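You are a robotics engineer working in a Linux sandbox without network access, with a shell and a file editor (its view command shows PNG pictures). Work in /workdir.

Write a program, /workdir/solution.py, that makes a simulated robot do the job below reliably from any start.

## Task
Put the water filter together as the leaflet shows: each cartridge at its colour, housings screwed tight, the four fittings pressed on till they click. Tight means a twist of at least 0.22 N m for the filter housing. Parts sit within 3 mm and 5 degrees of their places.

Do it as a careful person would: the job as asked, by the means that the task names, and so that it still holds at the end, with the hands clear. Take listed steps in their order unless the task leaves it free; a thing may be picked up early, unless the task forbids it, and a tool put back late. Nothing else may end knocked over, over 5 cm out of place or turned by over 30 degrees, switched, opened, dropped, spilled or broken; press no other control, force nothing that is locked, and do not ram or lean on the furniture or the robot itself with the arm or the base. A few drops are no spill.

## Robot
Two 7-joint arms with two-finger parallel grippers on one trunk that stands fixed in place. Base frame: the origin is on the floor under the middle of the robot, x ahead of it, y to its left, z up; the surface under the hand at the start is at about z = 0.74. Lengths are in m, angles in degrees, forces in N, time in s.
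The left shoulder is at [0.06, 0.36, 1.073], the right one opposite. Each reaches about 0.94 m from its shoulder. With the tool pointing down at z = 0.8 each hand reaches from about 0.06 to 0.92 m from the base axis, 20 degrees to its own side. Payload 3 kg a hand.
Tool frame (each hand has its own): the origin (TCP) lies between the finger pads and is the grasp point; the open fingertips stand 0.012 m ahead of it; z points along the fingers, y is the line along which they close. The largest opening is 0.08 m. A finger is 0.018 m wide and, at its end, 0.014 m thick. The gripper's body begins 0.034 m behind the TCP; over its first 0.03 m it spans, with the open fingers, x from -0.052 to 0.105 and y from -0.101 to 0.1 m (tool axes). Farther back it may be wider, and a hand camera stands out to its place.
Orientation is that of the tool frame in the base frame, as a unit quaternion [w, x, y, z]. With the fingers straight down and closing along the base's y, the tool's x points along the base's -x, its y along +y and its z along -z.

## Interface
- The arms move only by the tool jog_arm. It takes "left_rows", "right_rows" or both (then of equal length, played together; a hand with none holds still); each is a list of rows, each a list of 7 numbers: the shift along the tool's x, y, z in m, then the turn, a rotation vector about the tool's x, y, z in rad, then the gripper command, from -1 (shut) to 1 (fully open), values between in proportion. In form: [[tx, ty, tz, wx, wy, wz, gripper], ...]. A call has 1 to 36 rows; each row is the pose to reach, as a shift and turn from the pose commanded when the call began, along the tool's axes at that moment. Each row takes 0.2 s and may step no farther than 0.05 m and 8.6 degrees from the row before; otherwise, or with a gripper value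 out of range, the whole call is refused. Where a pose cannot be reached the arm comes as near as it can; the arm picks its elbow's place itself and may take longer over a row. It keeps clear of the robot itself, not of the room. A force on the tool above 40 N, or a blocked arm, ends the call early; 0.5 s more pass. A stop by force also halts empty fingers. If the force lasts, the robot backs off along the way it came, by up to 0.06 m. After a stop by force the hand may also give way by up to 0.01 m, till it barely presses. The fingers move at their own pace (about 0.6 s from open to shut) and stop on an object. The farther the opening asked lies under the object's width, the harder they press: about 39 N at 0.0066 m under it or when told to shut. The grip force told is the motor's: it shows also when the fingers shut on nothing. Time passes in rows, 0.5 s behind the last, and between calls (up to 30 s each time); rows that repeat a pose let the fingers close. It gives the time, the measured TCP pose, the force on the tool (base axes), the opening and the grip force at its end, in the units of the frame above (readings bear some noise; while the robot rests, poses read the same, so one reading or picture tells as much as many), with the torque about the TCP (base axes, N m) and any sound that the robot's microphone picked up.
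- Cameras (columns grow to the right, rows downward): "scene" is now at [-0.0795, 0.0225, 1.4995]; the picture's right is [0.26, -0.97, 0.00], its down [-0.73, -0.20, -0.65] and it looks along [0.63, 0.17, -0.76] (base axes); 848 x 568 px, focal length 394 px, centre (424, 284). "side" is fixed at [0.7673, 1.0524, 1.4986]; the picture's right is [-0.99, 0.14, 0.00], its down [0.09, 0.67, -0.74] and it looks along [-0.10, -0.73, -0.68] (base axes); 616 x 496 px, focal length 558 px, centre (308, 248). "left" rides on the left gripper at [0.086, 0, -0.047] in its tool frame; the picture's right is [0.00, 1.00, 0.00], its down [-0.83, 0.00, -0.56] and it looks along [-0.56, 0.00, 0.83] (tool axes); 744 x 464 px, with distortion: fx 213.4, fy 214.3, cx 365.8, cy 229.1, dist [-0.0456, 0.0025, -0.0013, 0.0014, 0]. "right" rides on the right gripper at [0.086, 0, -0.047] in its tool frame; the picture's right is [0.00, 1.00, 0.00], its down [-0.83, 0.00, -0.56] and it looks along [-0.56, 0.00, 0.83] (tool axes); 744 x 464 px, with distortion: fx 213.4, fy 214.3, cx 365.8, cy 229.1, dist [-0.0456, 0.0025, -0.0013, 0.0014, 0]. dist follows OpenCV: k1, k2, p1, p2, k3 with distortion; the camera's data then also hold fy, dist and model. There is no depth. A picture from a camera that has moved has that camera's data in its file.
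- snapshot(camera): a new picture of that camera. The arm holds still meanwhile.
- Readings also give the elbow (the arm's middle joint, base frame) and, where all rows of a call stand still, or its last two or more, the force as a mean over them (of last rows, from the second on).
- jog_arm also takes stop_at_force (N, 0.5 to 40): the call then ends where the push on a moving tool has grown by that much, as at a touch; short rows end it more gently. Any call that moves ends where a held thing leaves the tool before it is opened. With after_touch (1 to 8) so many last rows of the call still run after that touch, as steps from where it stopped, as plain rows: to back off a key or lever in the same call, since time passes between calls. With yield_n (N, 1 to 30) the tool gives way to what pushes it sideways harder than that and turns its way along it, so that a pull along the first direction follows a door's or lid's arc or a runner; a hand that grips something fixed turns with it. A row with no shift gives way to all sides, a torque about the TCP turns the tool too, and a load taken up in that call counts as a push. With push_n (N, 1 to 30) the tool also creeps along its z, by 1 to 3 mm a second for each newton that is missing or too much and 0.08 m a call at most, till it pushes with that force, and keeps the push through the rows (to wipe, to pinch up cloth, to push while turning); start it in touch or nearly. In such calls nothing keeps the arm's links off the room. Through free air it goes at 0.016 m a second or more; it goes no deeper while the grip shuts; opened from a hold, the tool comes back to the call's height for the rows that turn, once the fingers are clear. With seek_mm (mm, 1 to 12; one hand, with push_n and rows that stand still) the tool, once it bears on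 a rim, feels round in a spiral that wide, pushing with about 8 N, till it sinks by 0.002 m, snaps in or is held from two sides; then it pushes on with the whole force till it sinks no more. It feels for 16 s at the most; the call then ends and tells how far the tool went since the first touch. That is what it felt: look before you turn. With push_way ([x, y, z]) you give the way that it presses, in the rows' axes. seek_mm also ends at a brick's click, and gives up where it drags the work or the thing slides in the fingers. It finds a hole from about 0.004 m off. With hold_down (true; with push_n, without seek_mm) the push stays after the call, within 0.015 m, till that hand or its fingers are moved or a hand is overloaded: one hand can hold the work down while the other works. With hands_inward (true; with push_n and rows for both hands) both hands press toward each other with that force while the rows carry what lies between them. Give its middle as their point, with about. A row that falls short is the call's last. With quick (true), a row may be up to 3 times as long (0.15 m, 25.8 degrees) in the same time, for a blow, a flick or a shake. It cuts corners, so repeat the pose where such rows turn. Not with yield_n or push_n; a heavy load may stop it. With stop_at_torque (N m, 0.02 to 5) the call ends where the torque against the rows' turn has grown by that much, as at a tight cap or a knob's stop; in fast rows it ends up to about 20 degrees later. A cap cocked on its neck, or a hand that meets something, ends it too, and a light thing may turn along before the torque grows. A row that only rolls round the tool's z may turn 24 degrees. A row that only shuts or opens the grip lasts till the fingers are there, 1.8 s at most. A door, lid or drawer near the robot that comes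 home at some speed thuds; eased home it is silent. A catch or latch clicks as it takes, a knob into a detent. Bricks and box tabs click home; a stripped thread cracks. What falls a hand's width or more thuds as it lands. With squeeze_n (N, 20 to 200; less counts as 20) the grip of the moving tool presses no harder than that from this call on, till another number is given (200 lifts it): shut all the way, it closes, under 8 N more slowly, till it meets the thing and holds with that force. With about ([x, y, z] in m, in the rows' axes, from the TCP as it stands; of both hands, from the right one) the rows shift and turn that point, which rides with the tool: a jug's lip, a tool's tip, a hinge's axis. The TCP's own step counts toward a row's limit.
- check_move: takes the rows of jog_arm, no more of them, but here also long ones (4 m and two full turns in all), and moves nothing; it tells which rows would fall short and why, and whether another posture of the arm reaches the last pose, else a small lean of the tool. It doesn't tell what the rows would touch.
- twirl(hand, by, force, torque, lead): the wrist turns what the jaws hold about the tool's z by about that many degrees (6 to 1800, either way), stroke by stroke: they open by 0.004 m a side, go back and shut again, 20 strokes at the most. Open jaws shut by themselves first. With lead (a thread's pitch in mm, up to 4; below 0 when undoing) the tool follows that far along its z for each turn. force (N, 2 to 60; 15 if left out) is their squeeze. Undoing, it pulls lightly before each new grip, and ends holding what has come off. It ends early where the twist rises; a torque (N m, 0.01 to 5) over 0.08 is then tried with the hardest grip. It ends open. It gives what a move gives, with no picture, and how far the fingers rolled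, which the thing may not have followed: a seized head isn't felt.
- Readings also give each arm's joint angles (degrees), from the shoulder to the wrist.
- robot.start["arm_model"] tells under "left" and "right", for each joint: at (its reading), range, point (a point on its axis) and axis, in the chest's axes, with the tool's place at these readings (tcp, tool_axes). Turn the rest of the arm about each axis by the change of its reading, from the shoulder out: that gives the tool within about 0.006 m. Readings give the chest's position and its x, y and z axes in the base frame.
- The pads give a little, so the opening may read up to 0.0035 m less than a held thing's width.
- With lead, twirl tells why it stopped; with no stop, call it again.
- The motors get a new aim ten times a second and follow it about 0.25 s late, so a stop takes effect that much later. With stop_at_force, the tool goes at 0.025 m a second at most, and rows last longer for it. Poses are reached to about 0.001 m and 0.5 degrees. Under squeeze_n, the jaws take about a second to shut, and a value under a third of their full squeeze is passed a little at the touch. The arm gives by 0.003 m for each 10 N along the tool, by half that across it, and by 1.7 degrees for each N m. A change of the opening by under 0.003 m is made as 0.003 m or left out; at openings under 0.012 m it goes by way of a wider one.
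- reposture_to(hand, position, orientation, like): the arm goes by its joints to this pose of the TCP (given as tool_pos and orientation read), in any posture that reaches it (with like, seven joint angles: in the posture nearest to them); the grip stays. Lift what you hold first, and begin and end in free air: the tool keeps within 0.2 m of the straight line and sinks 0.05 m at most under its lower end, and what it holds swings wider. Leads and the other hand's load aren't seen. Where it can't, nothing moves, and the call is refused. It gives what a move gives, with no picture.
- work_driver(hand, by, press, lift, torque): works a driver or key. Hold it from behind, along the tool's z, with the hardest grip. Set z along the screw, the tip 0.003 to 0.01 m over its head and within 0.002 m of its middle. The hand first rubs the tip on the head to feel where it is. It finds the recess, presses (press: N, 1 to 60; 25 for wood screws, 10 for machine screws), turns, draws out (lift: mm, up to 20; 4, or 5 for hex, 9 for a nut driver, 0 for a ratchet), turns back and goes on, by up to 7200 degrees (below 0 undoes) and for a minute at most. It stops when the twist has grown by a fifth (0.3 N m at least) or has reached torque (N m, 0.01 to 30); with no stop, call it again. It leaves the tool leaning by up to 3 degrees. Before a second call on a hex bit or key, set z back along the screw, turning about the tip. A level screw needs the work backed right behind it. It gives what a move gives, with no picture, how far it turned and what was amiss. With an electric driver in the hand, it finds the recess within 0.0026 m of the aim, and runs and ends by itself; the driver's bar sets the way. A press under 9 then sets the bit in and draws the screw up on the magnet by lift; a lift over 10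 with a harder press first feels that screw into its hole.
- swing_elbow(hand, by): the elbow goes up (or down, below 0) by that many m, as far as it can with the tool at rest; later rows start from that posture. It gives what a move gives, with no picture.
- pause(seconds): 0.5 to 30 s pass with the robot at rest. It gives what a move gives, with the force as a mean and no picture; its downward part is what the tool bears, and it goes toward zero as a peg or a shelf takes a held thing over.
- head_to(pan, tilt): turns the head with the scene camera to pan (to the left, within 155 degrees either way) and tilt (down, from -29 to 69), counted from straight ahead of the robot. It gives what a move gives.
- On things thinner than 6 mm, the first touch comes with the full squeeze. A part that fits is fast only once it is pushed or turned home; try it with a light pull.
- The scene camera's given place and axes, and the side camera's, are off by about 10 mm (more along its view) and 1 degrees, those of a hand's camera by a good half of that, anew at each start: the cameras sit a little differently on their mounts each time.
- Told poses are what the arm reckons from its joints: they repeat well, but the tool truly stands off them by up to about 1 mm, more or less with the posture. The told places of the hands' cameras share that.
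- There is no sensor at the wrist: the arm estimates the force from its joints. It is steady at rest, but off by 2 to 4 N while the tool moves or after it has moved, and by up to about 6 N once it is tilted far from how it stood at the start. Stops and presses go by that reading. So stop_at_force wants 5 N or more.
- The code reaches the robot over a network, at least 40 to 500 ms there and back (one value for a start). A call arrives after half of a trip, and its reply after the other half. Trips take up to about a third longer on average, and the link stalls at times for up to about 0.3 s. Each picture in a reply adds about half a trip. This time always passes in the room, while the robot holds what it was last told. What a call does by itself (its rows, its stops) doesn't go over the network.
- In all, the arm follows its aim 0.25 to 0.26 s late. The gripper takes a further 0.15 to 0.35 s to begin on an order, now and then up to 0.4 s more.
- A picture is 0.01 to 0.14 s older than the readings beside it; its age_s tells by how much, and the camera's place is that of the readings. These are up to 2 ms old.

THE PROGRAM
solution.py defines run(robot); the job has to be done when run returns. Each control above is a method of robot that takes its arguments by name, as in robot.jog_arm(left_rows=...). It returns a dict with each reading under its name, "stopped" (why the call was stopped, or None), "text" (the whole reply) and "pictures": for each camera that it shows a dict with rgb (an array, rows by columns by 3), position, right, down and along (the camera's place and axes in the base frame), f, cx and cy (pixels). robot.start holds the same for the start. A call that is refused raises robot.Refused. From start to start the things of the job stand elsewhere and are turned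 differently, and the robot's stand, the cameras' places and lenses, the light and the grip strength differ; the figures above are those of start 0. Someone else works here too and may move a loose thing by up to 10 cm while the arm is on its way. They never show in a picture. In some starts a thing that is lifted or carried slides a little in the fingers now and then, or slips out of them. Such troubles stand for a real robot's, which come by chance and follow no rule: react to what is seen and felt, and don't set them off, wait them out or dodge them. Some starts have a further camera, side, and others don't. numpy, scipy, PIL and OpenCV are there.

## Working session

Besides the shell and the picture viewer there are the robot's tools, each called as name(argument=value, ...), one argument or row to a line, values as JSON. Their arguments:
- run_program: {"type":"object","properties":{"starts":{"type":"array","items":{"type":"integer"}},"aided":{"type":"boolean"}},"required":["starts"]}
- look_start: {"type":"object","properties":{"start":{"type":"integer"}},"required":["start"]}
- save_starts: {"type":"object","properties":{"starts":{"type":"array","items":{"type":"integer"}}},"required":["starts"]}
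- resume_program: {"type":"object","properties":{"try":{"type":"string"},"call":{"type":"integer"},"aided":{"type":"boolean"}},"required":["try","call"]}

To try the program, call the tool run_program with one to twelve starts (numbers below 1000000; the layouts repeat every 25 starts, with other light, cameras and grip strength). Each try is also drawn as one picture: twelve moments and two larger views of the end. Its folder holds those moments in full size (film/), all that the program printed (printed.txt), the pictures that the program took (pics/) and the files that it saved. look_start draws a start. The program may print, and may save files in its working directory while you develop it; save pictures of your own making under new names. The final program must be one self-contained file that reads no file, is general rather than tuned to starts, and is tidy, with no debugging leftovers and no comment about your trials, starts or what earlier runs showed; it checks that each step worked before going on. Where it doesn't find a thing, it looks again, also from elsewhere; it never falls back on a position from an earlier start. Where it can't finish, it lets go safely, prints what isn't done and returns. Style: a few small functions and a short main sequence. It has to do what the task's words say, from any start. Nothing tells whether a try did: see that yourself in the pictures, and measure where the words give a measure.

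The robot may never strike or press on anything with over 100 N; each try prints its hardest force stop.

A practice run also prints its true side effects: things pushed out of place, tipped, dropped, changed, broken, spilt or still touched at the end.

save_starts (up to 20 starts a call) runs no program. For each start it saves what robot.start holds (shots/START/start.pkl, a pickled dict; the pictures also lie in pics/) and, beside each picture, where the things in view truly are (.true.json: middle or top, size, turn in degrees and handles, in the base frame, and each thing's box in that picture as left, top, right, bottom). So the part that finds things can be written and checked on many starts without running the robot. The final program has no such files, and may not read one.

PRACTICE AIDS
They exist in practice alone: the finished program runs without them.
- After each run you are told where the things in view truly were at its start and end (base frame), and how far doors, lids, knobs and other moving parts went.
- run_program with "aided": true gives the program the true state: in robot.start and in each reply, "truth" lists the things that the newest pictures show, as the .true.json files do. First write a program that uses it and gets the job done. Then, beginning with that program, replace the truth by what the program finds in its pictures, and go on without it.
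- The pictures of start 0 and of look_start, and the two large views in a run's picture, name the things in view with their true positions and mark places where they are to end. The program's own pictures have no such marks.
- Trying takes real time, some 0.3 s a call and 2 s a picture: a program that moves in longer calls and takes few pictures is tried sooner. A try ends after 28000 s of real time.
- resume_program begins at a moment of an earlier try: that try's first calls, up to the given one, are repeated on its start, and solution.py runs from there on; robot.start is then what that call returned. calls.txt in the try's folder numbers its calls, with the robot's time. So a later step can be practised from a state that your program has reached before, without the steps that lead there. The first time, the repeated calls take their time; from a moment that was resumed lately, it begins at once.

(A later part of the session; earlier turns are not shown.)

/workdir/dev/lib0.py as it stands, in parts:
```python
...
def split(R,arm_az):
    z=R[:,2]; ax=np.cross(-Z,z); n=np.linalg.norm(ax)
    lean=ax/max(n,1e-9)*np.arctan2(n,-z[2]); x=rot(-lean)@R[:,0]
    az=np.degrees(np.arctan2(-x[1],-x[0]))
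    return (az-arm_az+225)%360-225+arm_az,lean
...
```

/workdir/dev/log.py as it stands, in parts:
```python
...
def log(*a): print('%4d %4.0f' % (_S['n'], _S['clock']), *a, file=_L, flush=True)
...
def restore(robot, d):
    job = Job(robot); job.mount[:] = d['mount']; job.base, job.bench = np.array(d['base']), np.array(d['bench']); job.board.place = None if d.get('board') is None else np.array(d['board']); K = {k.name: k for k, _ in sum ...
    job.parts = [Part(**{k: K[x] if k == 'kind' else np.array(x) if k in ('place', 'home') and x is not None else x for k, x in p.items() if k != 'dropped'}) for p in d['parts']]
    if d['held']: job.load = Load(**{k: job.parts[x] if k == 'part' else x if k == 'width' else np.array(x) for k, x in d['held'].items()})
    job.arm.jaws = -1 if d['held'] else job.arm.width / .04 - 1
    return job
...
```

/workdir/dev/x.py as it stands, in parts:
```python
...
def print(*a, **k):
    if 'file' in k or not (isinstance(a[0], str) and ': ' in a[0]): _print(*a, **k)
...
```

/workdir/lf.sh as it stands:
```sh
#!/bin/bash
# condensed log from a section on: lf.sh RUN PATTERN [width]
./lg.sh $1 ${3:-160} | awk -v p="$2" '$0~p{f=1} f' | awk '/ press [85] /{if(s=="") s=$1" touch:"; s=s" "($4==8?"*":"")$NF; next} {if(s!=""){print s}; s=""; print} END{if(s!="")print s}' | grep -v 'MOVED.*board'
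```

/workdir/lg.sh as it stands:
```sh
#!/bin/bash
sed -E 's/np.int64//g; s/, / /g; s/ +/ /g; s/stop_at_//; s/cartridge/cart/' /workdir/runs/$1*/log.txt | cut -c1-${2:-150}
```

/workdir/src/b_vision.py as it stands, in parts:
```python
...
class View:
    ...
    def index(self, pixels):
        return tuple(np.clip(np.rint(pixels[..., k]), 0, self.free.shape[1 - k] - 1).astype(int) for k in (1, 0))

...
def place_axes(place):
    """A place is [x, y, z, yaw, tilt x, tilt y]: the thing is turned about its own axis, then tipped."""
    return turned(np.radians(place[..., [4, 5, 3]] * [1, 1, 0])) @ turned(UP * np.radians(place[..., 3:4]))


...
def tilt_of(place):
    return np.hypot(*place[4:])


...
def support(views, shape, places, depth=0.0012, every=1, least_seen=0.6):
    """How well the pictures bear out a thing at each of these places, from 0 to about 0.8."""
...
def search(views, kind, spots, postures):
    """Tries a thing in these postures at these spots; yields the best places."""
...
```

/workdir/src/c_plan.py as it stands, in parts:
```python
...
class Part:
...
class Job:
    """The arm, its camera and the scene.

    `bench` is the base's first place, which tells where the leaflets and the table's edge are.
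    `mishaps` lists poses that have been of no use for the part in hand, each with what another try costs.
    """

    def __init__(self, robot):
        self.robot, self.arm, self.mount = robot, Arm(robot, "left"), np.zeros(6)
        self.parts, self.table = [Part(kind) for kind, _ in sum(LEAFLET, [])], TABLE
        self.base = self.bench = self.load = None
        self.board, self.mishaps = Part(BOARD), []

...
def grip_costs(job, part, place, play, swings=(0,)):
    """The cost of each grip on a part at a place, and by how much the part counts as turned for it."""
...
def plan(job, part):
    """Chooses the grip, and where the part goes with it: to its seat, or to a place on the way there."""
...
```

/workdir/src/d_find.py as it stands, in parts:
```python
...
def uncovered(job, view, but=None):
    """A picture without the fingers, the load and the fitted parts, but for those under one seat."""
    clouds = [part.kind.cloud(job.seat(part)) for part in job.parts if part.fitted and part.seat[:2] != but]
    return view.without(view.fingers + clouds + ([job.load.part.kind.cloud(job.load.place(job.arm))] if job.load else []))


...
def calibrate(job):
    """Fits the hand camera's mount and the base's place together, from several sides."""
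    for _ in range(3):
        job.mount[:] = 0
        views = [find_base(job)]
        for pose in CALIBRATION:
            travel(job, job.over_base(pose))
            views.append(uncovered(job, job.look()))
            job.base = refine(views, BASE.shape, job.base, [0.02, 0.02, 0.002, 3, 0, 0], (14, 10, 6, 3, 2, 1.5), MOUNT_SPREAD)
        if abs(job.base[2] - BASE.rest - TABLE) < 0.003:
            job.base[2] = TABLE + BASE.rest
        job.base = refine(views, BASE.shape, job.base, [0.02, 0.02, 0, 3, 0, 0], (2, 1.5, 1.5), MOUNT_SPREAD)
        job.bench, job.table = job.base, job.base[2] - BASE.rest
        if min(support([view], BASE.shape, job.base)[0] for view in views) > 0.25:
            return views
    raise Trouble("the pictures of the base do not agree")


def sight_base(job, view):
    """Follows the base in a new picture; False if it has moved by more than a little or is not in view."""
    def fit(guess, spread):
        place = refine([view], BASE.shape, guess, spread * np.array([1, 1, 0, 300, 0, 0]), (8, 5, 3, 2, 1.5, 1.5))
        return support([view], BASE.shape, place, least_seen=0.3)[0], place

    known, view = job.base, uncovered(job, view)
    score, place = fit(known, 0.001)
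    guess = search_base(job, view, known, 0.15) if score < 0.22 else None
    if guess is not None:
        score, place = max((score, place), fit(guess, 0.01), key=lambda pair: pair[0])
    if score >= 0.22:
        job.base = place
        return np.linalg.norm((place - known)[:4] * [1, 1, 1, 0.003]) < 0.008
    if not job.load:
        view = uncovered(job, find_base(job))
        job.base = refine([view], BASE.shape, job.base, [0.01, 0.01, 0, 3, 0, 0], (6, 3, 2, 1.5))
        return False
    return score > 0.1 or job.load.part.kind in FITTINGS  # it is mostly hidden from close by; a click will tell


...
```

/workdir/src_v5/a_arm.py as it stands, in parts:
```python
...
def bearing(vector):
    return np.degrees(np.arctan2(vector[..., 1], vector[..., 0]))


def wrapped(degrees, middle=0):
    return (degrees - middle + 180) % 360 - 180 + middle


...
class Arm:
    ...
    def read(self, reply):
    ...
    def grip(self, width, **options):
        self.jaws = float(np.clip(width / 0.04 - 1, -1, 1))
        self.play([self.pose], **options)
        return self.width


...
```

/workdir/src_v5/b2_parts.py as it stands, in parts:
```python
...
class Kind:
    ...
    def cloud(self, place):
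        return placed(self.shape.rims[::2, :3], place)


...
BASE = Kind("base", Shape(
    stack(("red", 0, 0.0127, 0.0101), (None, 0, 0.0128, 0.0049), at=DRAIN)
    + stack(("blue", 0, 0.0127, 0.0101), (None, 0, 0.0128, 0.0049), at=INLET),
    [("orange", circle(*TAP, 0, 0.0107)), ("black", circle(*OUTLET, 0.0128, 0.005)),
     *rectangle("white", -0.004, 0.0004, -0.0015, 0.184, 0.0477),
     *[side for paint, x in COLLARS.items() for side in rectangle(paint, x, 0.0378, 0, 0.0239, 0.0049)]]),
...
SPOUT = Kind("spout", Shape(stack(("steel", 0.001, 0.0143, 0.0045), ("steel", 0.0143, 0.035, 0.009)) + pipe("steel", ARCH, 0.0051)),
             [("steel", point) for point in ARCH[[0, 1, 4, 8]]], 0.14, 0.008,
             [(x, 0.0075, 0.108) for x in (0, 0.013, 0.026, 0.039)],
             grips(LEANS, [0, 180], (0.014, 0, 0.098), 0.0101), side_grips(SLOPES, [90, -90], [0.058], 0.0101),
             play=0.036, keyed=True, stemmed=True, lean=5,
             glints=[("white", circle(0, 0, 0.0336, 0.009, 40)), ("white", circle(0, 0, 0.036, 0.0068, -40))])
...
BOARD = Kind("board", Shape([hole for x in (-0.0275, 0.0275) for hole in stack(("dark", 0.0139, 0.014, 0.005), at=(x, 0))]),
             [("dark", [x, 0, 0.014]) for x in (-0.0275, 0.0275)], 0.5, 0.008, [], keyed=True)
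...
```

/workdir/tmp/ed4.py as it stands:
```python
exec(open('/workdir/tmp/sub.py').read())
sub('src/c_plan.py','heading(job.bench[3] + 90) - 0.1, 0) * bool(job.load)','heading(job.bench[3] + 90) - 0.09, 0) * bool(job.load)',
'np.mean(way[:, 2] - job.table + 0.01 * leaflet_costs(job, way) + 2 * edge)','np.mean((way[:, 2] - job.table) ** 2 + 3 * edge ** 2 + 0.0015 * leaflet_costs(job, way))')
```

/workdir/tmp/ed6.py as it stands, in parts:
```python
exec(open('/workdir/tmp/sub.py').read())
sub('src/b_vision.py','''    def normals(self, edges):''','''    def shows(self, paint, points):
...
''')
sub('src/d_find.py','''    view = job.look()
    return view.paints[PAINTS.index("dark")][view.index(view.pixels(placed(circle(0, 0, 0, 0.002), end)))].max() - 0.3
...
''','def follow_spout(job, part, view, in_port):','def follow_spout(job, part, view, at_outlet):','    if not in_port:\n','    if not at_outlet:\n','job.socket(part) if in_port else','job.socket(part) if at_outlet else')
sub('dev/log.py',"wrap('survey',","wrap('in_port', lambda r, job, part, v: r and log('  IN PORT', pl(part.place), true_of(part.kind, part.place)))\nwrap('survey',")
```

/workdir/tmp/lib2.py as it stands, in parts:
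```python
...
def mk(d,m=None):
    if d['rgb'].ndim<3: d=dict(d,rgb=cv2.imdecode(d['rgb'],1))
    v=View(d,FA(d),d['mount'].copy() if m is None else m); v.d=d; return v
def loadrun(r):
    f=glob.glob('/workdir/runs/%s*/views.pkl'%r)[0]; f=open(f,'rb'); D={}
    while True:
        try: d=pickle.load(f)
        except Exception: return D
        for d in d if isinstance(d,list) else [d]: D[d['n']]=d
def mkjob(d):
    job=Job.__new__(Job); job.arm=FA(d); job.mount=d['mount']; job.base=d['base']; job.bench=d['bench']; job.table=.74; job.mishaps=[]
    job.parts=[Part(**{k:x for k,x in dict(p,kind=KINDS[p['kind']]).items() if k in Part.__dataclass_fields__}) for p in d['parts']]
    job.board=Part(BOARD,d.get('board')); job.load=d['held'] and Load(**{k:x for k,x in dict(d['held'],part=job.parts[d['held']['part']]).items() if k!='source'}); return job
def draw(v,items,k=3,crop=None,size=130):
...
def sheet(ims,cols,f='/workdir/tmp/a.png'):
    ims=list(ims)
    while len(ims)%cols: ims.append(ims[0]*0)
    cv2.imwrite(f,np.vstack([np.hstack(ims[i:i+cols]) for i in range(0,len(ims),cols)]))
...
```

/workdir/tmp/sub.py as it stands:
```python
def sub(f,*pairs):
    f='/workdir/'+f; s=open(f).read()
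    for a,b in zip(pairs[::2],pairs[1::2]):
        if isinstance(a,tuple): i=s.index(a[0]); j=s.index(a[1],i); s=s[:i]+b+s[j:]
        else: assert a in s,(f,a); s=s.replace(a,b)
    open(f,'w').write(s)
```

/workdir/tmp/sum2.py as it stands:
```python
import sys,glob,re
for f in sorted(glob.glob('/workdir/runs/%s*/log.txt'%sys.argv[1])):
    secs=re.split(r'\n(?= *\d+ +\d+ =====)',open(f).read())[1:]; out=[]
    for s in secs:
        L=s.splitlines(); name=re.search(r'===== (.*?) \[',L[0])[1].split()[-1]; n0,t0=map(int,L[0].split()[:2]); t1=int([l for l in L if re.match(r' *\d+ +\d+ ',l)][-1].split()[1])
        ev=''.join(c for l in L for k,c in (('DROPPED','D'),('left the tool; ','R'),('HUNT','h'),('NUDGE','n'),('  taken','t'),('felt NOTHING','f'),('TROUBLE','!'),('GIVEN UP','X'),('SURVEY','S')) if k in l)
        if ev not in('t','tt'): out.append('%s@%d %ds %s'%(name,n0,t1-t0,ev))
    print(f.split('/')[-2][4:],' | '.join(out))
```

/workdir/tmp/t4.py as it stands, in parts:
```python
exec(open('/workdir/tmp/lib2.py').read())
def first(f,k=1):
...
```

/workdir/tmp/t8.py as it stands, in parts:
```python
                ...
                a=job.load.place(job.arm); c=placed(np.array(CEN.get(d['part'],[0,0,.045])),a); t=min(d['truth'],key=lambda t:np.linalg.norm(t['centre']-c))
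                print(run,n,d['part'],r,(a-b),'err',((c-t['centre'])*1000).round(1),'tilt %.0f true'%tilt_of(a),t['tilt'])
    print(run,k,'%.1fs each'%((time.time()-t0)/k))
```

```bash
cd /workdir && python - <<'E'
import glob,re,numpy as np
for f in sorted(glob.glob('runs/05[01]*/log.txt'))+sorted(glob.glob('runs/044*/log.txt')):
    s=open(f).read(); c=re.search(r'calibrated.*(\[[^\[]*\])\n',s)
    b=[(float(m[2]),m[1]) for m in re.finditer(r' base (ok|SHIFTED) \[.*?\] \[([-\d.]+)\]',s)]
    if b: print(f[5:16],c and c[1],'n',len(b),'med %.2f'%np.median([x for x,_ in b]),[x for x,_ in sorted(b)[:7]],s.count('FIND BASE'))
E
```

```text
050_start75 [0.56, 0.63, 0.6] n 37 med 0.55 [0.12, 0.28, 0.35, 0.37, 0.41, 0.41, 0.49] 1
050_start77 [0.35, 0.47, 0.44] n 44 med 0.41 [0.02, 0.15, 0.21, 0.24, 0.25, 0.27, 0.27] 1
050_start78 [0.49, 0.59, 0.5] n 47 med 0.46 [0.08, 0.09, 0.1, 0.16, 0.2, 0.26, 0.35] 1
050_start79 [0.4, 0.54, 0.49] n 39 med 0.46 [-0.02, -0.01, -0.0, -0.0, 0.0, 0.27, 0.29] 1
050_start80 [0.47, 0.57, 0.54] n 62 med 0.49 [0.03, 0.07, 0.14, 0.16, 0.2, 0.28, 0.28] 1
050_start81 [0.54, 0.66, 0.59] n 53 med 0.56 [0.31, 0.31, 0.34, 0.38, 0.38, 0.47, 0.48] 1
050_start82 [0.61, 0.68, 0.66] n 47 med 0.62 [0.0, 0.21, 0.31, 0.31, 0.32, 0.44, 0.52] 1
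050_start83 [0.46, 0.55, 0.51] n 38 med 0.45 [0.0, 0.06, 0.15, 0.16, 0.28, 0.29, 0.37] 1
050_start84 [0.45, 0.58, 0.57] n 46 med 0.48 [0.18, 0.23, 0.28, 0.3, 0.35, 0.39, 0.4] 1
050_start85 [0.48, 0.65, 0.56] n 42 med 0.54 [0.3, 0.38, 0.38, 0.4, 0.41, 0.47, 0.48] 1
050_start86 [0.34, 0.48, 0.42] n 50 med 0.36 [0.12, 0.15, 0.17, 0.23, 0.28, 0.29, 0.3] 1
051_start87 [0.45, 0.57, 0.48] n 40 med 0.49 [0.18, 0.28, 0.31, 0.36, 0.36, 0.36, 0.38] 1
051_start88 [0.5, 0.64, 0.6] n 42 med 0.55 [0.3, 0.31, 0.34, 0.34, 0.35, 0.38, 0.41] 1
051_start89 [0.47, 0.6, 0.54] n 34 med 0.51 [0.28, 0.29, 0.3, 0.36, 0.39, 0.43, 0.45] 1
051_start91 [0.57, 0.73, 0.64] n 40 med 0.62 [0.3, 0.3, 0.4, 0.43, 0.47, 0.49, 0.5] 1
051_start93 [0.39, 0.46, 0.45] n 44 med 0.39 [0.22, 0.24, 0.24, 0.24, 0.25, 0.27, 0.27] 5
051_start94 [0.33, 0.46, 0.4] n 40 med 0.40 [0.11, 0.14, 0.23, 0.26, 0.31, 0.32, 0.33] 1
051_start95 [0.51, 0.58, 0.54] n 43 med 0.48 [0.17, 0.3, 0.33, 0.34, 0.36, 0.36, 0.36] 4
051_start96 [0.44, 0.59, 0.55] n 35 med 0.50 [0.26, 0.28, 0.31, 0.33, 0.36, 0.37, 0.37] 1
051_start97 [0.48, 0.59, 0.56] n 38 med 0.52 [0.29, 0.29, 0.31, 0.34, 0.39, 0.4, 0.45] 1
051_start98 [0.51, 0.63, 0.58] n 34 med 0.51 [0.31, 0.31, 0.34, 0.38, 0.39, 0.42, 0.43] 1
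044_start54 [0.53, 0.66, 0.58] n 35 med 0.55 [0.31, 0.37, 0.38, 0.43, 0.43, 0.43, 0.48] 1
044_start56 [0.45, 0.61, 0.55] n 33 med 0.52 [0.24, 0.28, 0.34, 0.35, 0.38, 0.4, 0.44] 1
044_start58 [0.55, 0.72, 0.62] n 33 med 0.56 [0.3, 0.36, 0.45, 0.48, 0.49, 0.5, 0.5] 1
044_start63 [0.46, 0.61, 0.56] n 33 med 0.52 [0.29, 0.33, 0.33, 0.36, 0.37, 0.41, 0.42] 1
044_start64 [0.45, 0.54, 0.5] n 36 med 0.45 [0.29, 0.3, 0.38, 0.39, 0.4, 0.41, 0.41] 1
044_start66 [0.38, 0.53, 0.52] n 36 med 0.45 [0.29, 0.31, 0.33, 0.33, 0.33, 0.38, 0.38] 1
044_start68 [0.39, 0.51, 0.45] n 34 med 0.43 [0.24, 0.25, 0.25, 0.26, 0.27, 0.31, 0.37] 1
044_start69 [0.38, 0.48, 0.47] n 46 med 0.37 [0.18, 0.18, 0.19, 0.19, 0.19, 0.19, 0.19] 1
044_start70 [0.56, 0.64, 0.58] n 34 med 0.56 [0.25, 0.27, 0.29, 0.38, 0.41, 0.42, 0.46] 1
044_start71 [0.53, 0.68, 0.61] n 36 med 0.56 [0.16, 0.29, 0.3, 0.31, 0.31, 0.36, 0.41] 1
044_start72 [0.48, 0.59, 0.55] n 51 med 0.56 [0.32, 0.33, 0.34, 0.35, 0.42, 0.44, 0.47] 1
044_start74 [0.43, 0.56, 0.51] n 33 med 0.49 [0.26, 0.35, 0.37, 0.39, 0.42, 0.43, 0.44] 1
```

```bash
cd /workdir && python tmp/sum2.py 051; ./lf.sh 051_start91 '===== spout' 170 | head -70
```

```text
start87 knob@520 211s tD!hht!hht
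start88 housing@198 444s StD!hhththt | knob@650 181s tD!htht
start89 
start90 
start91 knob@513 136s tD!ht | spout@585 561s tD!hnhnhnhnhnhX!
start93 housing@194 259s tD!ht!!!!! | housing@414 184s tD!h!h!h!X | spout@641 571s tD!hn!hhthtX!
start94 housing@267 146s St | stopper@421 86s tD!ht | elbow@477 369s Shtt!ht!hht | knob@672 106s tD!ht | spout@739 564s tD!hhhnhnhX!
start95 housing@187 228s t!!!!! | knob@533 433s tD!h!h!h!X | spout@765 562s tD!h!hhthhnhX!
start96 knob@579 176s tD!htht | spout@680 409s tD!hthtt
start97 housing@261 166s tR!ht | spout@548 561s tD!hnhnhnhnhhX!
start98 
 585 1180 ===== spout [-0.162 -0.022 0 90] [52.0 50.0 47.0]
 585 1180 plan [180.0 5.0 0.014 0.0 0.098 0.01 0.0 0.0] pick [-31.0 10.0] False swing 0 0s
 589 1188 MOVED tap knob [0.519 0.191 0.784] 151.0 0 from [0.521 0.19 0.812]
 589 1188 sight board ok [0.7854 0.6031 0.7480 59 0 0] [0.93] 
 589 1188 spout True False [0.8301 0.6783 0.7480 149 -3 -4] [0.31] err [1.9 1.2 0.4] yaw -1.9 tilt 6
 591 1190 sight board ok [0.7853 0.6031 0.7480 59 0 0] [0.91] 
 591 1190 spout True False [0.8299 0.6784 0.7480 149 -3 -4] [0.22] err [1.7 1.3 0.4] yaw -1.9 tilt 6
 596 1201 taken 0.0102 0.0102 dz -0.3
 599 1210 DROPPED at [0.647 0.401 0.875]
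 599 1210 TROUBLE <run_path>.Trouble: emulated: left the tool
 604 1217 MOVED spout [0.627 0.402 0.756] -104.0 85 from [0.813 0.688 0.801]
 604 1217 base ok [0.6524 0.2864 0.774 44.2495] [0.74] err [0.5 0.6 0.0] yaw 0.2 tilt 0
 604 1217 HUNT spout
 607 1222 sight board ok [0.7840 0.6026 0.7480 59 0 0] [1.0] 
 607 1222 spout False False [0.6600 0.3899 0.7776 140 -1 -1] [-0.24] err [19.1 -0.3 75.1] yaw -25.7 tilt 85
 607 1222 spout False True [0.6600 0.3899 0.7776 140 -1 -1] [-0.24] err [19.1 -0.3 75.1] yaw -25.7 tilt 85
 617 1247 sight spout ok [0.6838 0.3907 0.7541 101 8 -85] [0.55 0.48 0.57] err [1.5 -0.2 0.9] yaw -65.0 tilt 85
 617 1247 found [0.6838 0.3907 0.7541 101 8 -85] 10s
 617 1247 NUDGE [0.571 0.434 0.764 -90.0 10.0] [0.021 -0.036] 14s
 627 1300 MOVED spout [0.642 0.386 0.758] 160.0 82 from [0.627 0.402 0.756]
 627 1300 base ok [0.6522 0.2865 0.774 44.1347] [0.75] err [0.3 0.7 0.0] yaw 0.1 tilt 0
 627 1300 HUNT spout
 630 1304 sight board ok [0.7841 0.6027 0.7480 59 0 0] [0.99] 
 630 1304 spout False False [0.6943 0.3726 0.7541 101 8 -85] [0.04] err [-3.0 -2.4 -1.1] yaw 31.0 tilt 82
 630 1304 spout False True [0.6943 0.3726 0.7541 101 8 -85] [0.04] err [-3.0 -2.4 -1.1] yaw 31.0 tilt 82
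 640 1331 sight spout NO [0.9609 0.6580 0.7630 208 0 0] [-0.04 -0.01 0.11] err [304.3 264.3 59.0] yaw 138.0 tilt 82
 650 1351 sight spout NO [0.6068 0.4351 0.7390 336 0 0] [-0.03 0.07 0.15] err [-20.2 42.4 35.0] yaw -94.0 tilt 82
 660 1372 sight spout NO [0.6037 0.3782 0.7450 200 0 0] [-0.06 0.27 0.04] err [-53.8 -13.5 41.0] yaw 130.0 tilt 82
 663 1378 sight board NO [0.7841 0.6027 0.7480 59 0 0] [0.0] 
 663 1378 sight board NO [0.7541 0.4767 0.7480 69 0 0] [0.25] 
 663 1378 spout False False [0.6943 0.3726 0.7541 101 8 -85] [0.03] err [-3.0 -2.4 -1.1] yaw 31.0 tilt 82
 663 1378 spout False True [0.6943 0.3726 0.7541 101 8 -85] [0.03] err [-3.0 -2.4 -1.1] yaw 31.0 tilt 82
 673 1406 sight spout ok [0.6970 0.4035 0.7430 114 48 -65] [0.58 0.54 0.52] err [3.1 -1.0 -2.7] yaw 44.0 tilt 82
 673 1406 found [0.6970 0.4035 0.7430 114 48 -65] 25s
 673 1406 NUDGE [0.603 0.37 0.78 -60.0 0.0] [0.021 0.036] 14s
 683 1459 MOVED spout [0.652 0.398 0.752] -154.0 87 from [0.642 0.386 0.758]
 683 1459 base ok [0.6522 0.2864 0.774 44.2332] [0.74] err [0.3 0.6 0.0] yaw 0.2 tilt 0
 683 1459 HUNT spout
 686 1464 sight board ok [0.7841 0.6024 0.7480 59 0 0] [0.97] 
 686 1464 spout False False [0.7075 0.4217 0.7430 114 48 -65] [0.17] err [3.6 5.2 3.3] yaw -2.0 tilt 87
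 686 1464 spout False True [0.7075 0.4217 0.7430 114 48 -65] [0.17] err [3.6 5.2 3.3] yaw -2.0 tilt 87
 696 1490 sight spout ok [0.7069 0.4159 0.7489 120 53 -72] [0.57 0.55 0.47] err [1.7 -1.0 -1.4] yaw 4.4 tilt 87
 696 1490 found [0.7069 0.4159 0.7489 120 53 -72] 10s
 696 1490 NUDGE [0.638 0.386 0.767 -40.0 0.0] [-0.021 0.036] 16s
 706 1542 MOVED spout [0.644 0.416 0.752] -143.0 86 from [0.652 0.398 0.752]
 706 1542 base ok [0.6524 0.2863 0.774 44.2428] [0.73] err [0.5 0.5 0.0] yaw 0.2 tilt 0
 706 1542 HUNT spout
 709 1547 sight board ok [0.7844 0.6028 0.7480 59 0 0] [0.98] 
 709 1547 spout False False [0.6964 0.4341 0.7489 120 53 -72] [0.31] err [-0.8 -0.8 -1.4] yaw -6.6 tilt 86
 709 1547 spout False True [0.6964 0.4341 0.7489 120 53 -72] [0.31] err [-0.8 -0.8 -1.4] yaw -6.6 tilt 86
 719 1574 sight spout ok [0.6997 0.4309 0.7489 118 50 -75] [0.57 0.51 0.59] err [1.7 -1.5 -1.4] yaw -9.1 tilt 86
 719 1574 found [0.6997 0.4309 0.7489 118 50 -75] 10s
 719 1574 NUDGE [0.632 0.409 0.767 -70.0 0.0] [-0.042 0.0] 15s
 729 1625 MOVED spout [0.604 0.417 0.752] -140.0 86 from [0.627 0.402 0.756]
 729 1625 base ok [0.6522 0.2864 0.774 44.199] [0.76] err [0.4 0.6 0.0] yaw 0.2 tilt 0
 729 1625 HUNT spout
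 732 1631 sight board ok [0.7843 0.6025 0.7480 59 0 0] [0.99] 
 732 1631 spout False False [0.6787 0.4309 0.7489 118 50 -75] [0.03] err [20.7 -2.5 -1.4] yaw -12.1 tilt 86
 732 1631 spout False True [0.6787 0.4309 0.7489 118 50 -75] [0.03] err [20.7 -2.5 -1.4] yaw -12.1 tilt 86
 742 1657 sight spout ok [0.6578 0.4381 0.7489 123 57 -69] [0.56 0.48 0.57] err [1.8 -0.8 -1.3] yaw -6.8 tilt 86
 742 1657 found [0.6578 0.4381 0.7489 123 57 -69] 11s
 742 1657 NUDGE [0.592 0.406 0.767 -70.0 0.0] [-0.036 0.021] 14s
 752 1709 MOVED spout [0.572 0.441 0.752] -108.0 85 from [0.604 0.417 0.752]
 752 1709 base ok [0.6523 0.2864 0.774 44.2305] [0.76] err [0.4 0.6 0.0] yaw 0.2 tilt 0
 752 1709 HUNT spout
 755 1714 sight board ok [0.7842 0.6027 0.7480 59 0 0] [0.97] 
 755 1714 spout False False [0.6396 0.4486 0.7489 123 57 -69] [0.05] err [15.6 -14.3 -1.3] yaw -38.8 tilt 85
 755 1714 spout False True [0.6396 0.4486 0.7489 123 57 -69] [0.05] err [15.6 -14.3 -1.3] yaw -38.8 tilt 85
 764 1741 GIVEN UP time
 764 1741 TROUBLE <run_path>.Enough
```

```bash
cd /workdir && python - <<'E'
exec(open('tmp/sub.py').read())
sub('src/c_plan.py',
'self.board, self.mishaps = Part(BOARD), []','self.board, self.mishaps, self.clarity = Part(BOARD), [], 0',
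'''    `mishaps` lists''','''    `clarity` is the support that the base has in this camera's pictures.
    `mishaps` lists''')
sub('src/d_find.py',
'''        if min(support([view], BASE.shape, job.base)[0] for view in views) > 0.25:
''','''        scores = [support([view], BASE.shape, job.base)[0] for view in views]
        job.clarity = np.median(scores)
        if min(scores) > max(0.45 * job.clarity, 0.14):
''',
'''    known, view = job.base, uncovered(job, view)
''','''    known, view, enough = job.base, uncovered(job, view), 0.43 * job.clarity
''','if score < 0.22 else','if score < enough else','if score >= 0.22:','if score >= enough:')
sub('dev/log.py','job = Job(robot); job.mount[:]','job = Job(robot); job.clarity = .5; job.mount[:]')
sub('tmp/lib2.py','job.table=.74; job.mishaps=[]\n','job.table=.74; job.mishaps=[]; job.clarity=.5\n')
E
cat > tmp/t6.py <<'E'
exec(open('/workdir/tmp/lib2.py').read())
ims=[]
for r in sys.argv[1:]:
    D=loadrun(r); s=open(glob.glob('/workdir/runs/%s*/log.txt'%r)[0]).read(); import re
    s=s[s.index('===== spout'):]
    for m in re.finditer(r'(\d+) +\d+   found \[(.*?)\]',s):
        d=D[int(m[1])]; job=mkjob(d); part=[p for p in job.parts if p.kind is SPOUT][0]; part.place=np.array(m[2].split(),float); part.lost=False
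        pick,_=grip_costs(job,part,part.place,SPOUT.play); pick2,_=grip_costs(job,part,part.place,.012)
        x=(SPOUT.cloud(part.place).mean(0)-job.bench[:3])@place_axes(job.bench)
        print(r[4:],m[1],x[:2].round(3),'dir %.0f'%wrapped(bearing(place_axes(part.place)[:,2])-job.bench[3]),'tilt %.0f'%tilt_of(part.place),'pick',np.isfinite(pick).sum(),'%.1f'%pick.min(),'narrow',np.isfinite(pick2).sum(),'%.1f'%pick2.min(),end=' ')
        try: w=plan(job,part); print(w.grip[:2],w.spot)
        except NoRoom: print('NoRoom')
        ims.append(draw(mk(d),[],1.5,SPOUT.cloud(part.place).mean(0),200))
sheet(ims,6)
E
python tmp/t6.py 051_start91 051_start93 051_start94 051_start95 051_start96 051_start97
```

```text
start91 617 [0.031 0.134] dir 141 tilt 85 pick 0 inf narrow 0 inf NoRoom
start91 673 [0.028 0.1  ] dir 172 tilt 81 pick 0 inf narrow 0 inf NoRoom
start91 696 [0.042 0.102] dir 172 tilt 89 pick 0 inf narrow 0 inf NoRoom
start91 719 [0.049 0.121] dir 169 tilt 90 pick 0 inf narrow 0 inf NoRoom
start91 742 [0.022 0.149] dir 175 tilt 89 pick 0 inf narrow 0 inf NoRoom
start93 753 [ 0.322 -0.069] dir 170 tilt 77 pick 0 inf narrow 0 inf NoRoom
start93 790 [0.286 0.221] dir 88 tilt 90 pick 2 15.4 narrow 2 15.4 [ 90. -90.] [  0.5791   0.3647   0.7648 120.     -45.      77.9423]
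start93 837 [0.287 0.221] dir 88 tilt 90 pick 2 14.5 narrow 2 14.5 [ 90. -90.] [  0.5791   0.3647   0.7648 120.     -45.      77.9423]
start93 869 [0.078 0.124] dir -11 tilt 90 pick 20 8.2 narrow 20 8.2 [-90.  50.] [  0.8127  -0.045    0.776  120.       0.       0.    ]
start94 825 [-0.103  0.436] dir -44 tilt 0 pick 45 0.2 narrow 45 0.2 [180.   0.] None
start94 850 [-0.385  0.355] dir -167 tilt 4 pick 46 0.2 narrow 46 0.2 [180.   0.] None
start94 869 [0.066 0.167] dir 127 tilt 103 pick 0 inf narrow 0 inf NoRoom
start94 892 [0.073 0.167] dir 117 tilt 90 pick 0 inf narrow 0 inf NoRoom
start95 797 [-0.148 -0.026] dir -162 tilt 107 pick 12 46.8 narrow 12 46.8 [90. 90.] [  0.5717   0.462    0.7649 240.      45.      77.9423]
start95 826 [-0.152 -0.019] dir -160 tilt 108 pick 12 38.4 narrow 12 38.4 [ 90. 110.] [  0.5717   0.462    0.7649 240.      45.      77.9423]
start95 845 [-0.155 -0.025] dir -177 tilt 94 pick 9 46.8 narrow 9 46.8 [90. 50.] [  0.7413  -0.0349   0.776  -50.       0.       0.    ]
start95 887 [-0.037  0.164] dir -41 tilt 0 pick 39 0.4 narrow 39 0.4 [180.   0.] None
start95 913 [0.051 0.016] dir 127 tilt 75 pick 0 inf narrow 2 14.8 NoRoom
start96 769 [-0.14   0.189] dir 134 tilt 90 pick 2 14.8 narrow 2 14.8 [270. -90.] [  0.5314   0.3315   0.7649 -30.     -77.9423  45.    ]
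start96 826 [-0.008  0.159] dir 13 tilt 90 pick 20 5.9 narrow 20 5.9 [90. 40.] [  0.5443   0.1574   0.776  -50.       0.       0.    ]
start97 666 [ 0.252 -0.081] dir 173 tilt 79 pick 0 inf narrow 0 inf NoRoom
start97 690 [0.022 0.199] dir 120 tilt 90 pick 0 inf narrow 1 20.7 NoRoom
start97 713 [0.015 0.176] dir 129 tilt 90 pick 0 inf narrow 0 inf NoRoom
start97 736 [0.036 0.142] dir 124 tilt 90 pick 0 inf narrow 0 inf NoRoom
start97 759 [0.021 0.154] dir -38 tilt 0 pick 29 0.1 narrow 29 0.1 [180. -15.] None
```

View /workdir/tmp/a.png

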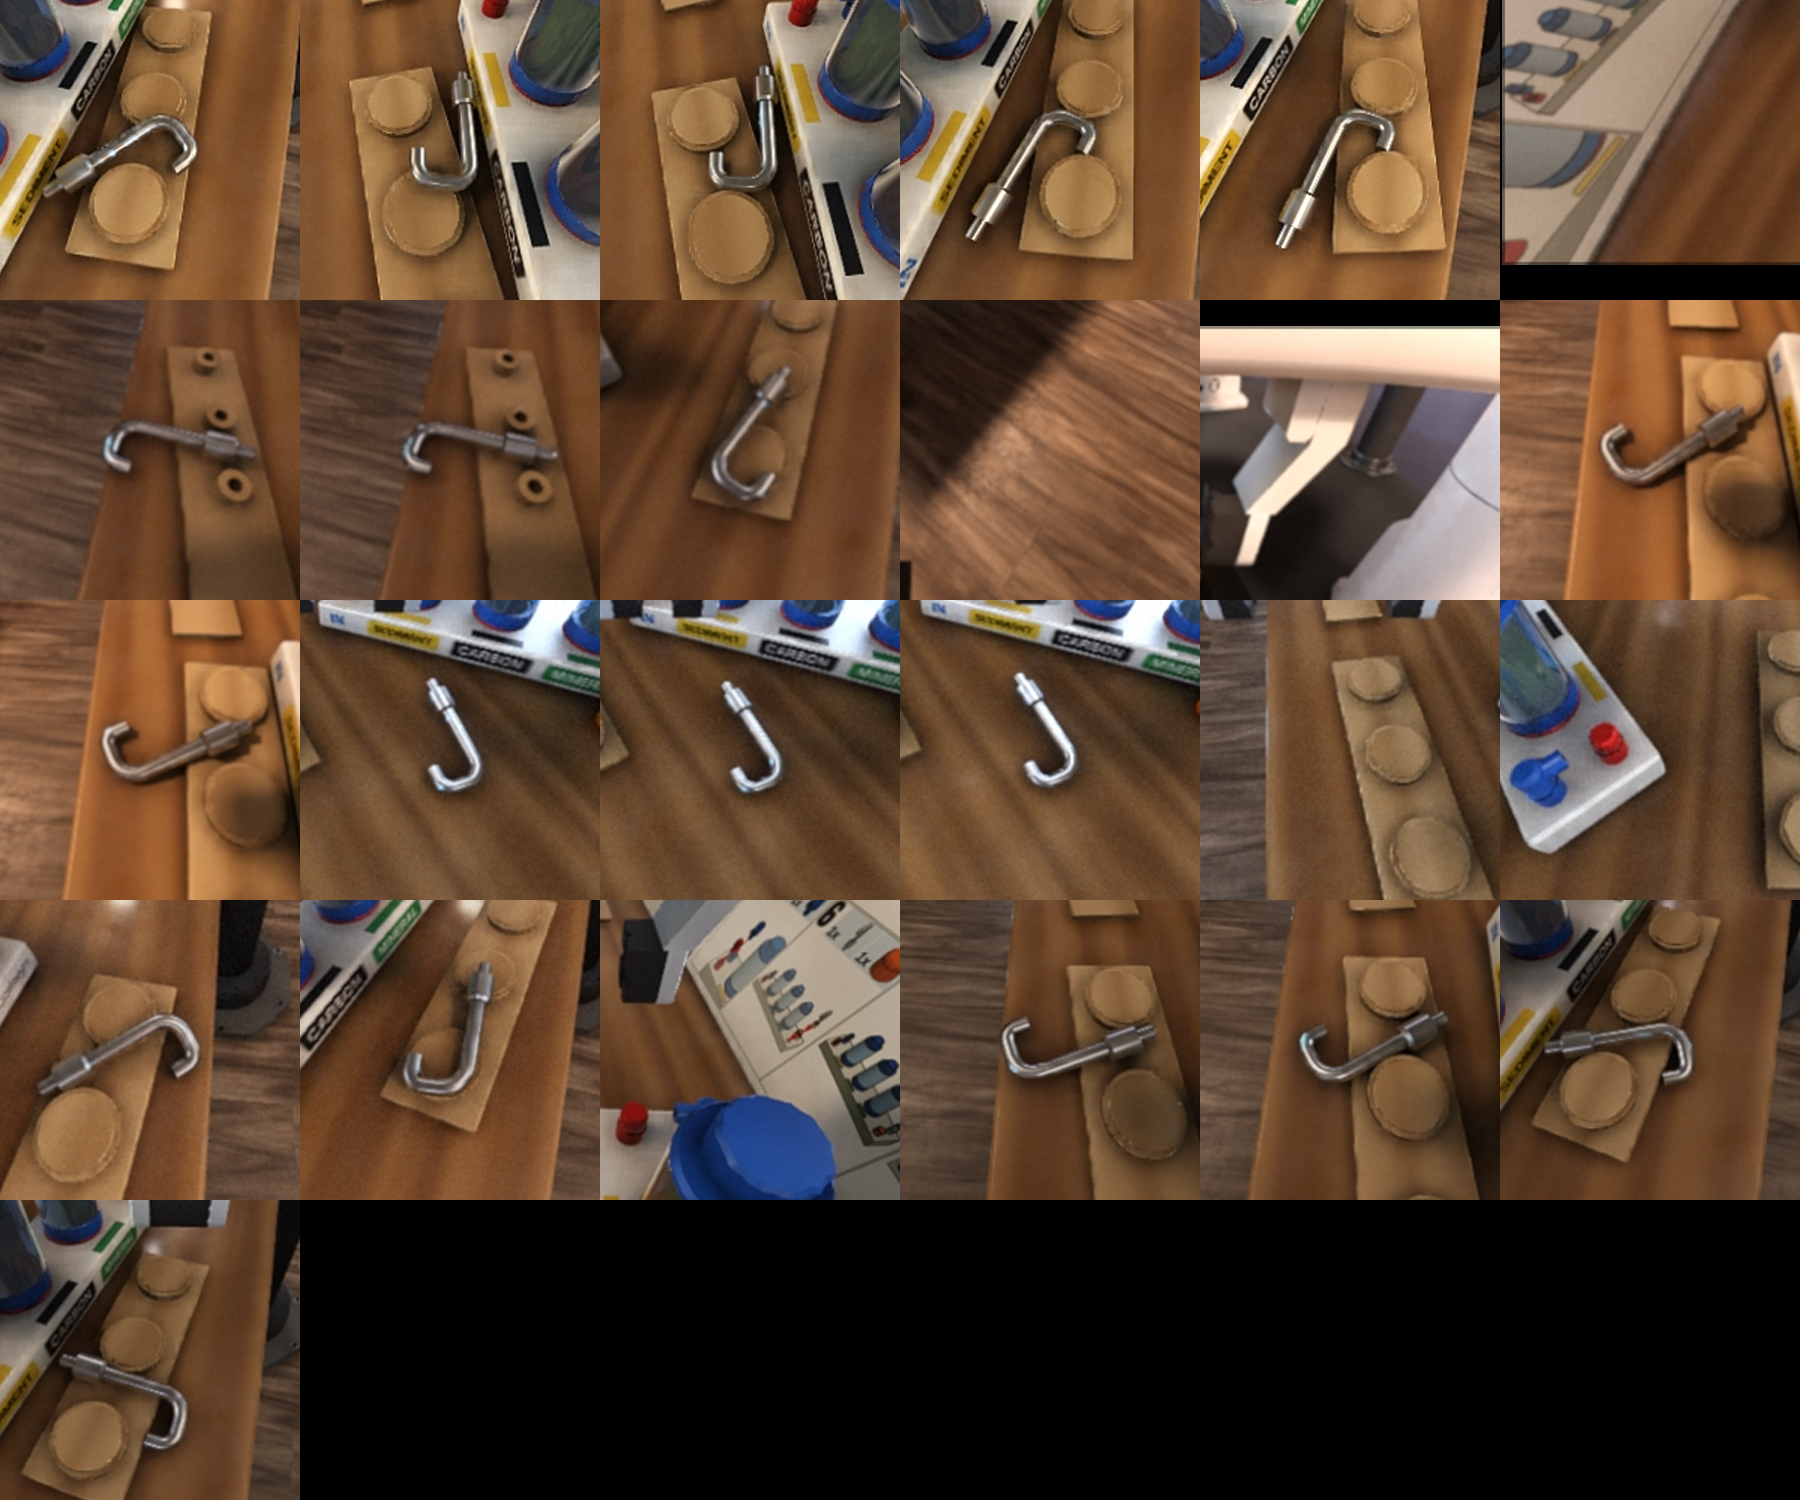

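```bash
cd /workdir && for r in 93 94 95 96 97; do ./lf.sh 051_start$r '===== spout' 150 | grep -E "sight spout ok|TROUBLE|taken|plan|load|felt|touch" | cut -c1-140| sed "s/^/$r/" | head -34; done
```

```text
93 641 1101 plan [180.0 15.0 0.014 0.0 0.098 0.01 0.0 0.0] pick [-33.0 20.0] False swing 0 0s
93 653 1120 taken 0.0101 0.0101 dz -0.2
93 656 1126 TROUBLE <run_path>.Trouble: emulated: left the tool
93 753 1316 sight spout ok [1.0041 0.4785 0.7678 299 39 -66] [0.27 0.2 0.09] err [225.9 -170.3 25.7] yaw -94.1 tilt 101
93 772 1382 TROUBLE <run_path>.Trouble: the base is not in sight
93 790 1421 sight spout ok [0.7901 0.5754 0.7489 212 -70 -57] [0.39 0.45 0.24] err [2.4 -0.9 -7.1] yaw 179.1 tilt 101
93 790 1421 plan [90.0 -90.0 -0.0 0.012 0.058 0.01 0.0 6.0] pick [-51.0 -0.0] [0.5791 0.3647 0.7648 120 -45 78] swing 0 18s
93 837 1526 sight spout ok [0.7906 0.5758 0.7488 215 -70 -57] [0.43 0.43 0.27] err [2.8 -0.6 -6.4] yaw -177.9 tilt 101
93 837 1526 plan [90.0 -90.0 -0.0 0.012 0.058 0.01 0.0 6.0] pick [-51.0 -0.0] [0.5791 0.3647 0.7648 120 -45 78] swing 0 18s
93 840 1551 sight spout ok [0.7913 0.5731 0.7488 210 -70 -57] [0.39] err [3.6 -3.2 -7.9] yaw 176.6 tilt 101
93 842 1552 sight spout ok [0.7906 0.5758 0.7488 210 -70 -57] [0.46] err [2.9 -0.5 -7.9] yaw 176.8 tilt 101
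93 847 1561 taken 0.0098 0.0098 dz 0.3
93 851 1568 load ok ([0.27] 'err [-1.3 -1.6 -5.8] yaw -171.0 tilt 101') 0.0098 
93853 touch: *-4.8
93 869 1608 sight spout ok [0.5800 0.3650 0.7647 130 -45 78] [0.44 0.36 0.47] err [-0.5 -0.8 2.5] yaw 174.0 tilt 93
93 869 1608 plan [-90.0 50.0 -0.0 0.012 0.058 0.01 0.0 6.0] pick [30.0 -40.0] [0.8127 -0.0450 0.7760 120 0 0] swing 0 16s
93 873 1634 sight spout ok [0.5809 0.3659 0.7647 114 -45 78] [0.44] err [0.4 0.2 -2.2] yaw 157.8 tilt 93
93 875 1635 sight spout ok [0.5805 0.3655 0.7647 123 -45 78] [0.46] err [-0.0 -0.1 0.5] yaw 166.9 tilt 93
93 880 1644 taken 0.0095 0.0095 dz 0.4
93 884 1652 load ok ([0.1] 'err [1.0 0.9 -1.7] yaw -0.8 tilt 3') 0.0095 
93 888 1657 load ok ([0.12] 'err [1.0 0.3 -1.9] yaw -1.0 tilt 3') 0.0095 
93890 touch: *-2.7
93 892 1665 plan [180.0 15.0 0.014 0.0 0.098 0.01 0.0 0.0] pick [-50.0 20.0] False swing 10 1s
93 895 1672 TROUBLE <run_path>.Enough
94 739 1295 plan [180.0 5.0 0.014 0.0 0.098 0.01 0.0 0.0] pick [-42.0 10.0] False swing 0 1s
94 750 1312 taken 0.0102 0.0102 dz -0.5
94 753 1319 TROUBLE <run_path>.Trouble: emulated: left the tool
94 825 1462 sight spout ok [0.2649 0.5312 0.7390 311 0 0] [0.18 0.21 0.08] err [-325.2 76.8 39.0] yaw 47.3 tilt 101
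94 825 1462 plan [180.0 0.0 0.014 0.0 0.098 0.01 0.0 0.0] pick [-229.0 5.0] False swing 0 0s
94 850 1515 sight spout ok [0.1395 0.2806 0.7954 227 3 -2] [0.0 0.14 0.22] err [-474.4 -176.2 94.4] yaw -37.2 tilt 101
94 850 1515 plan [180.0 0.0 0.014 0.0 0.098 0.01 0.0 0.0] pick [47.0 5.0] False swing 0 0s
94 869 1554 sight spout ok [0.6519 0.4162 0.7659 77 -17 -102] [0.44 0.44 0.37] err [1.5 -1.1 0.1] yaw 173.3 tilt 101
94 892 1634 sight spout ok [0.6535 0.4093 0.7489 69 -30 -85] [0.43 0.33 0.39] err [2.2 -2.0 -4.7] yaw 174.0 tilt 101
94 986 1859 TROUBLE <run_path>.Enough
95 765 1420 plan [180.0 0.0 0.014 0.0 0.098 0.01 0.0 0.0] pick [-42.0 5.0] False swing 0 0s
95 775 1439 taken 0.0101 0.0101 dz 0.5
95 779 1450 TROUBLE <run_path>.Trouble: emulated: left the tool
95 797 1487 sight spout ok [0.6134 0.2048 0.7772 156 92 -54] [0.39 0.34 0.23] err [-6.5 10.1 11.4] yaw -155.7 tilt 94
95 797 1487 plan [90.0 90.0 -0.0 -0.008 0.058 0.01 0.0 3.0] pick [-122.0 -17.0] [0.5717 0.4620 0.7649 240 45 78] swing 0 18s
95 801 1514 sight spout ok [0.6118 0.2025 0.7772 159 92 -54] [0.3] err [-7.9 8.0 10.7] yaw -153.1 tilt 94
95 803 1516 sight spout ok [0.6117 0.2036 0.7772 158 92 -54] [0.19] err [-8.1 9.0 10.9] yaw -154.0 tilt 94
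95 807 1524 TROUBLE <run_path>.Trouble: the grip missed
95 826 1564 sight spout ok [0.6043 0.2089 0.7785 155 95 -52] [0.43 0.32 0.31] err [-5.8 8.2 12.7] yaw -163.1 tilt 94
95 826 1564 plan [90.0 110.0 -0.0 -0.008 0.058 0.01 0.0 3.0] pick [-120.0 2.0] [0.5717 0.4620 0.7649 240 45 78] swing 0 18s
95 829 1590 sight spout ok [0.6043 0.2088 0.7785 153 95 -52] [0.28] err [-5.8 8.0 13.1] yaw -164.7 tilt 94
95 845 1623 sight spout ok [0.6231 0.1885 0.7491 129 65 -68] [0.59 0.54 0.49] err [1.8 -0.8 -1.7] yaw 170.6 tilt 94
95 845 1623 plan [90.0 50.0 -0.0 -0.012 0.058 0.01 0.0 6.0] pick [-136.0 -45.0] [0.7413 -0.0349 0.7760 -50 0 0] swing 0 17s
95 849 1651 sight spout ok [0.6219 0.1899 0.7491 133 65 -68] [0.43] err [0.6 0.7 -2.9] yaw 174.8 tilt 94
95 851 1653 sight spout ok [0.6219 0.1897 0.7491 130 65 -68] [0.49] err [0.6 0.5 -2.2] yaw 172.4 tilt 94
95 856 1662 taken 0.0098 0.0098 dz -0.2
95 862 1676 load ok ([0.14] 'err [3.4 2.8 -0.3] yaw 3.1 tilt 1') 0.0098 
95 866 1682 load ok ([0.21] 'err [3.1 2.6 -0.4] yaw 3.8 tilt 1') 0.0098 
95868 touch: *-1.2
95 870 1691 plan [0.0 0.0 0.014 0.0 0.098 0.01 0.0 0.0] pick [-50.0 -5.0] False swing 0 1s
95 887 1731 sight spout ok [0.5131 0.3567 0.7390 47 0 0] [-0.01 0.15 0.19] err [-296.7 444.8 41.0] yaw -171.8 tilt 97
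95 887 1731 plan [180.0 0.0 0.014 0.0 0.098 0.01 0.0 0.0] pick [-133.0 5.0] False swing 0 1s
95 913 1791 sight spout ok [0.7613 0.3129 0.7822 249 -15 -73] [0.29 -0.01 0.15] err [-114.6 383.4 42.0] yaw 30.3 tilt 97
95 986 1982 TROUBLE <run_path>.Enough
96 680 1126 plan [180.0 0.0 0.014 0.0 0.098 0.01 0.0 0.0] pick [-54.0 5.0] False swing 0 1s
96 691 1144 taken 0.0099 0.0099 dz 0.4
96 695 1153 TROUBLE <run_path>.Trouble: emulated: left the tool
96 769 1301 sight spout ok [0.5293 0.3030 0.7570 89 -9 -90] [0.38 0.29 0.53] err [1.2 -0.2 2.6] yaw -71.9 tilt 84
96 769 1301 plan [270.0 -90.0 -0.0 -0.012 0.058 0.01 0.0 6.0] pick [-6.0 -0.0] [0.5314 0.3315 0.7649 -30 -78 45] swing 0 19s
96 772 1327 sight spout ok [0.5291 0.3046 0.7570 84 -9 -90] [0.26] err [1.0 1.4 4.0] yaw -76.8 tilt 84
96 774 1328 sight spout ok [0.5299 0.3045 0.7570 88 -9 -90] [0.27] err [1.8 1.2 2.8] yaw -72.5 tilt 84
96 779 1336 taken 0.0096 0.0096 dz 0.7
96 783 1343 load SLID ([0.1] 'err [-0.1 -1.8 3.2] yaw -79.8 tilt 84') 0.0096 [0.5403 0.3432 0.7588 -30 -54 31]err [5.2 4.6 -5.9] yaw -79.8 til
96 787 1348 load ok ([0.21] 'err [3.8 1.2 -8.2] yaw -126.4 tilt 112') 0.0096 
96790 touch: *1.7
96 826 1426 sight spout ok [0.5194 0.3363 0.7662 -29 -72 54] [0.55 0.47 0.55] err [-1.1 -0.3 -1.9] yaw -176.5 tilt 93
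96 826 1426 plan [90.0 40.0 -0.0 -0.008 0.058 0.01 0.0 3.0] pick [53.0 -50.0] [0.5443 0.1574 0.7760 -50 0 0] swing 0 19s
96 830 1455 sight spout ok [0.5190 0.3377 0.7662 -29 -72 54] [0.41] err [-1.6 1.2 -2.1] yaw -175.6 tilt 93
96 832 1457 sight spout ok [0.5194 0.3375 0.7662 -32 -72 54] [0.44] err [-1.0 0.9 -1.1] yaw -179.3 tilt 93
96 837 1465 taken 0.0099 0.0099 dz -0.4
96 840 1472 load ok ([0.16] 'err [-1.0 0.5 -1.6] yaw -0.0 tilt 3') 0.0099 
96 844 1477 load ok ([0.17] 'err [-0.7 0.4 -1.9] yaw -0.1 tilt 3') 0.0099 
96846 touch: *-2.6
96 848 1485 plan [0.0 0.0 0.014 0.0 0.098 0.01 0.0 0.0] pick [-50.0 -5.0] [0.5449 0.1574 0.7760 170 0 0] swing 0 8s
96 852 1500 plan [180.0 -5.0 0.014 0.0 0.098 0.01 0.0 0.0] pick [-145.0 0.0] False swing 20 1s
96 862 1516 taken 0.0099 0.0099 dz 0.3
96 866 1522 load ok ([0.25] 'err [-2.0 2.5 0.7] yaw 0.2 tilt 3') 0.0099 
96 870 1527 load ok ([0.29] 'err [-1.8 2.2 0.4] yaw 0.2 tilt 3') 0.0099 
96872 touch: *2.0
97 548 901 plan [180.0 0.0 0.014 0.0 0.098 0.01 0.0 0.0] pick [-36.0 5.0] False swing 0 0s
97 559 917 taken 0.0101 0.0101 dz 0.2
97 562 925 TROUBLE <run_path>.Trouble: emulated: left the tool
97 666 1118 sight spout ok [0.9858 0.4259 0.7442 299 40 -68] [0.22 0.19 0.2] err [353.3 -68.1 0.6] yaw 50.4 tilt 101
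97 690 1190 sight spout ok [0.6402 0.4155 0.7499 78 -35 -83] [0.47 0.28 0.42] err [2.0 -1.3 -7.2] yaw -171.5 tilt 101
97 713 1265 sight spout ok [0.6546 0.4040 0.7547 94 -21 -88] [0.54 0.36 0.44] err [1.7 -1.2 -2.3] yaw -95.7 tilt 95
97 736 1342 sight spout ok [0.6893 0.3839 0.7570 77 -28 -86] [0.49 0.45 0.47] err [1.0 -0.8 3.6] yaw -93.2 tilt 92
97 759 1418 sight spout ok [0.5942 0.4321 0.7390 311 0 0] [0.19 0.17 0.04] err [-20.9 5.7 41.0] yaw 156.4 tilt 95
97 759 1418 plan [180.0 -15.0 0.014 0.0 0.098 0.01 0.0 0.0] pick [-249.0 -10.0] False swing -20 1s
97 763 1429 plan [180.0 0.0 0.014 0.0 0.098 0.01 0.0 0.0] pick [51.0 5.0] False swing 0 1s
97 778 1462 TROUBLE <run_path>.Enough
```

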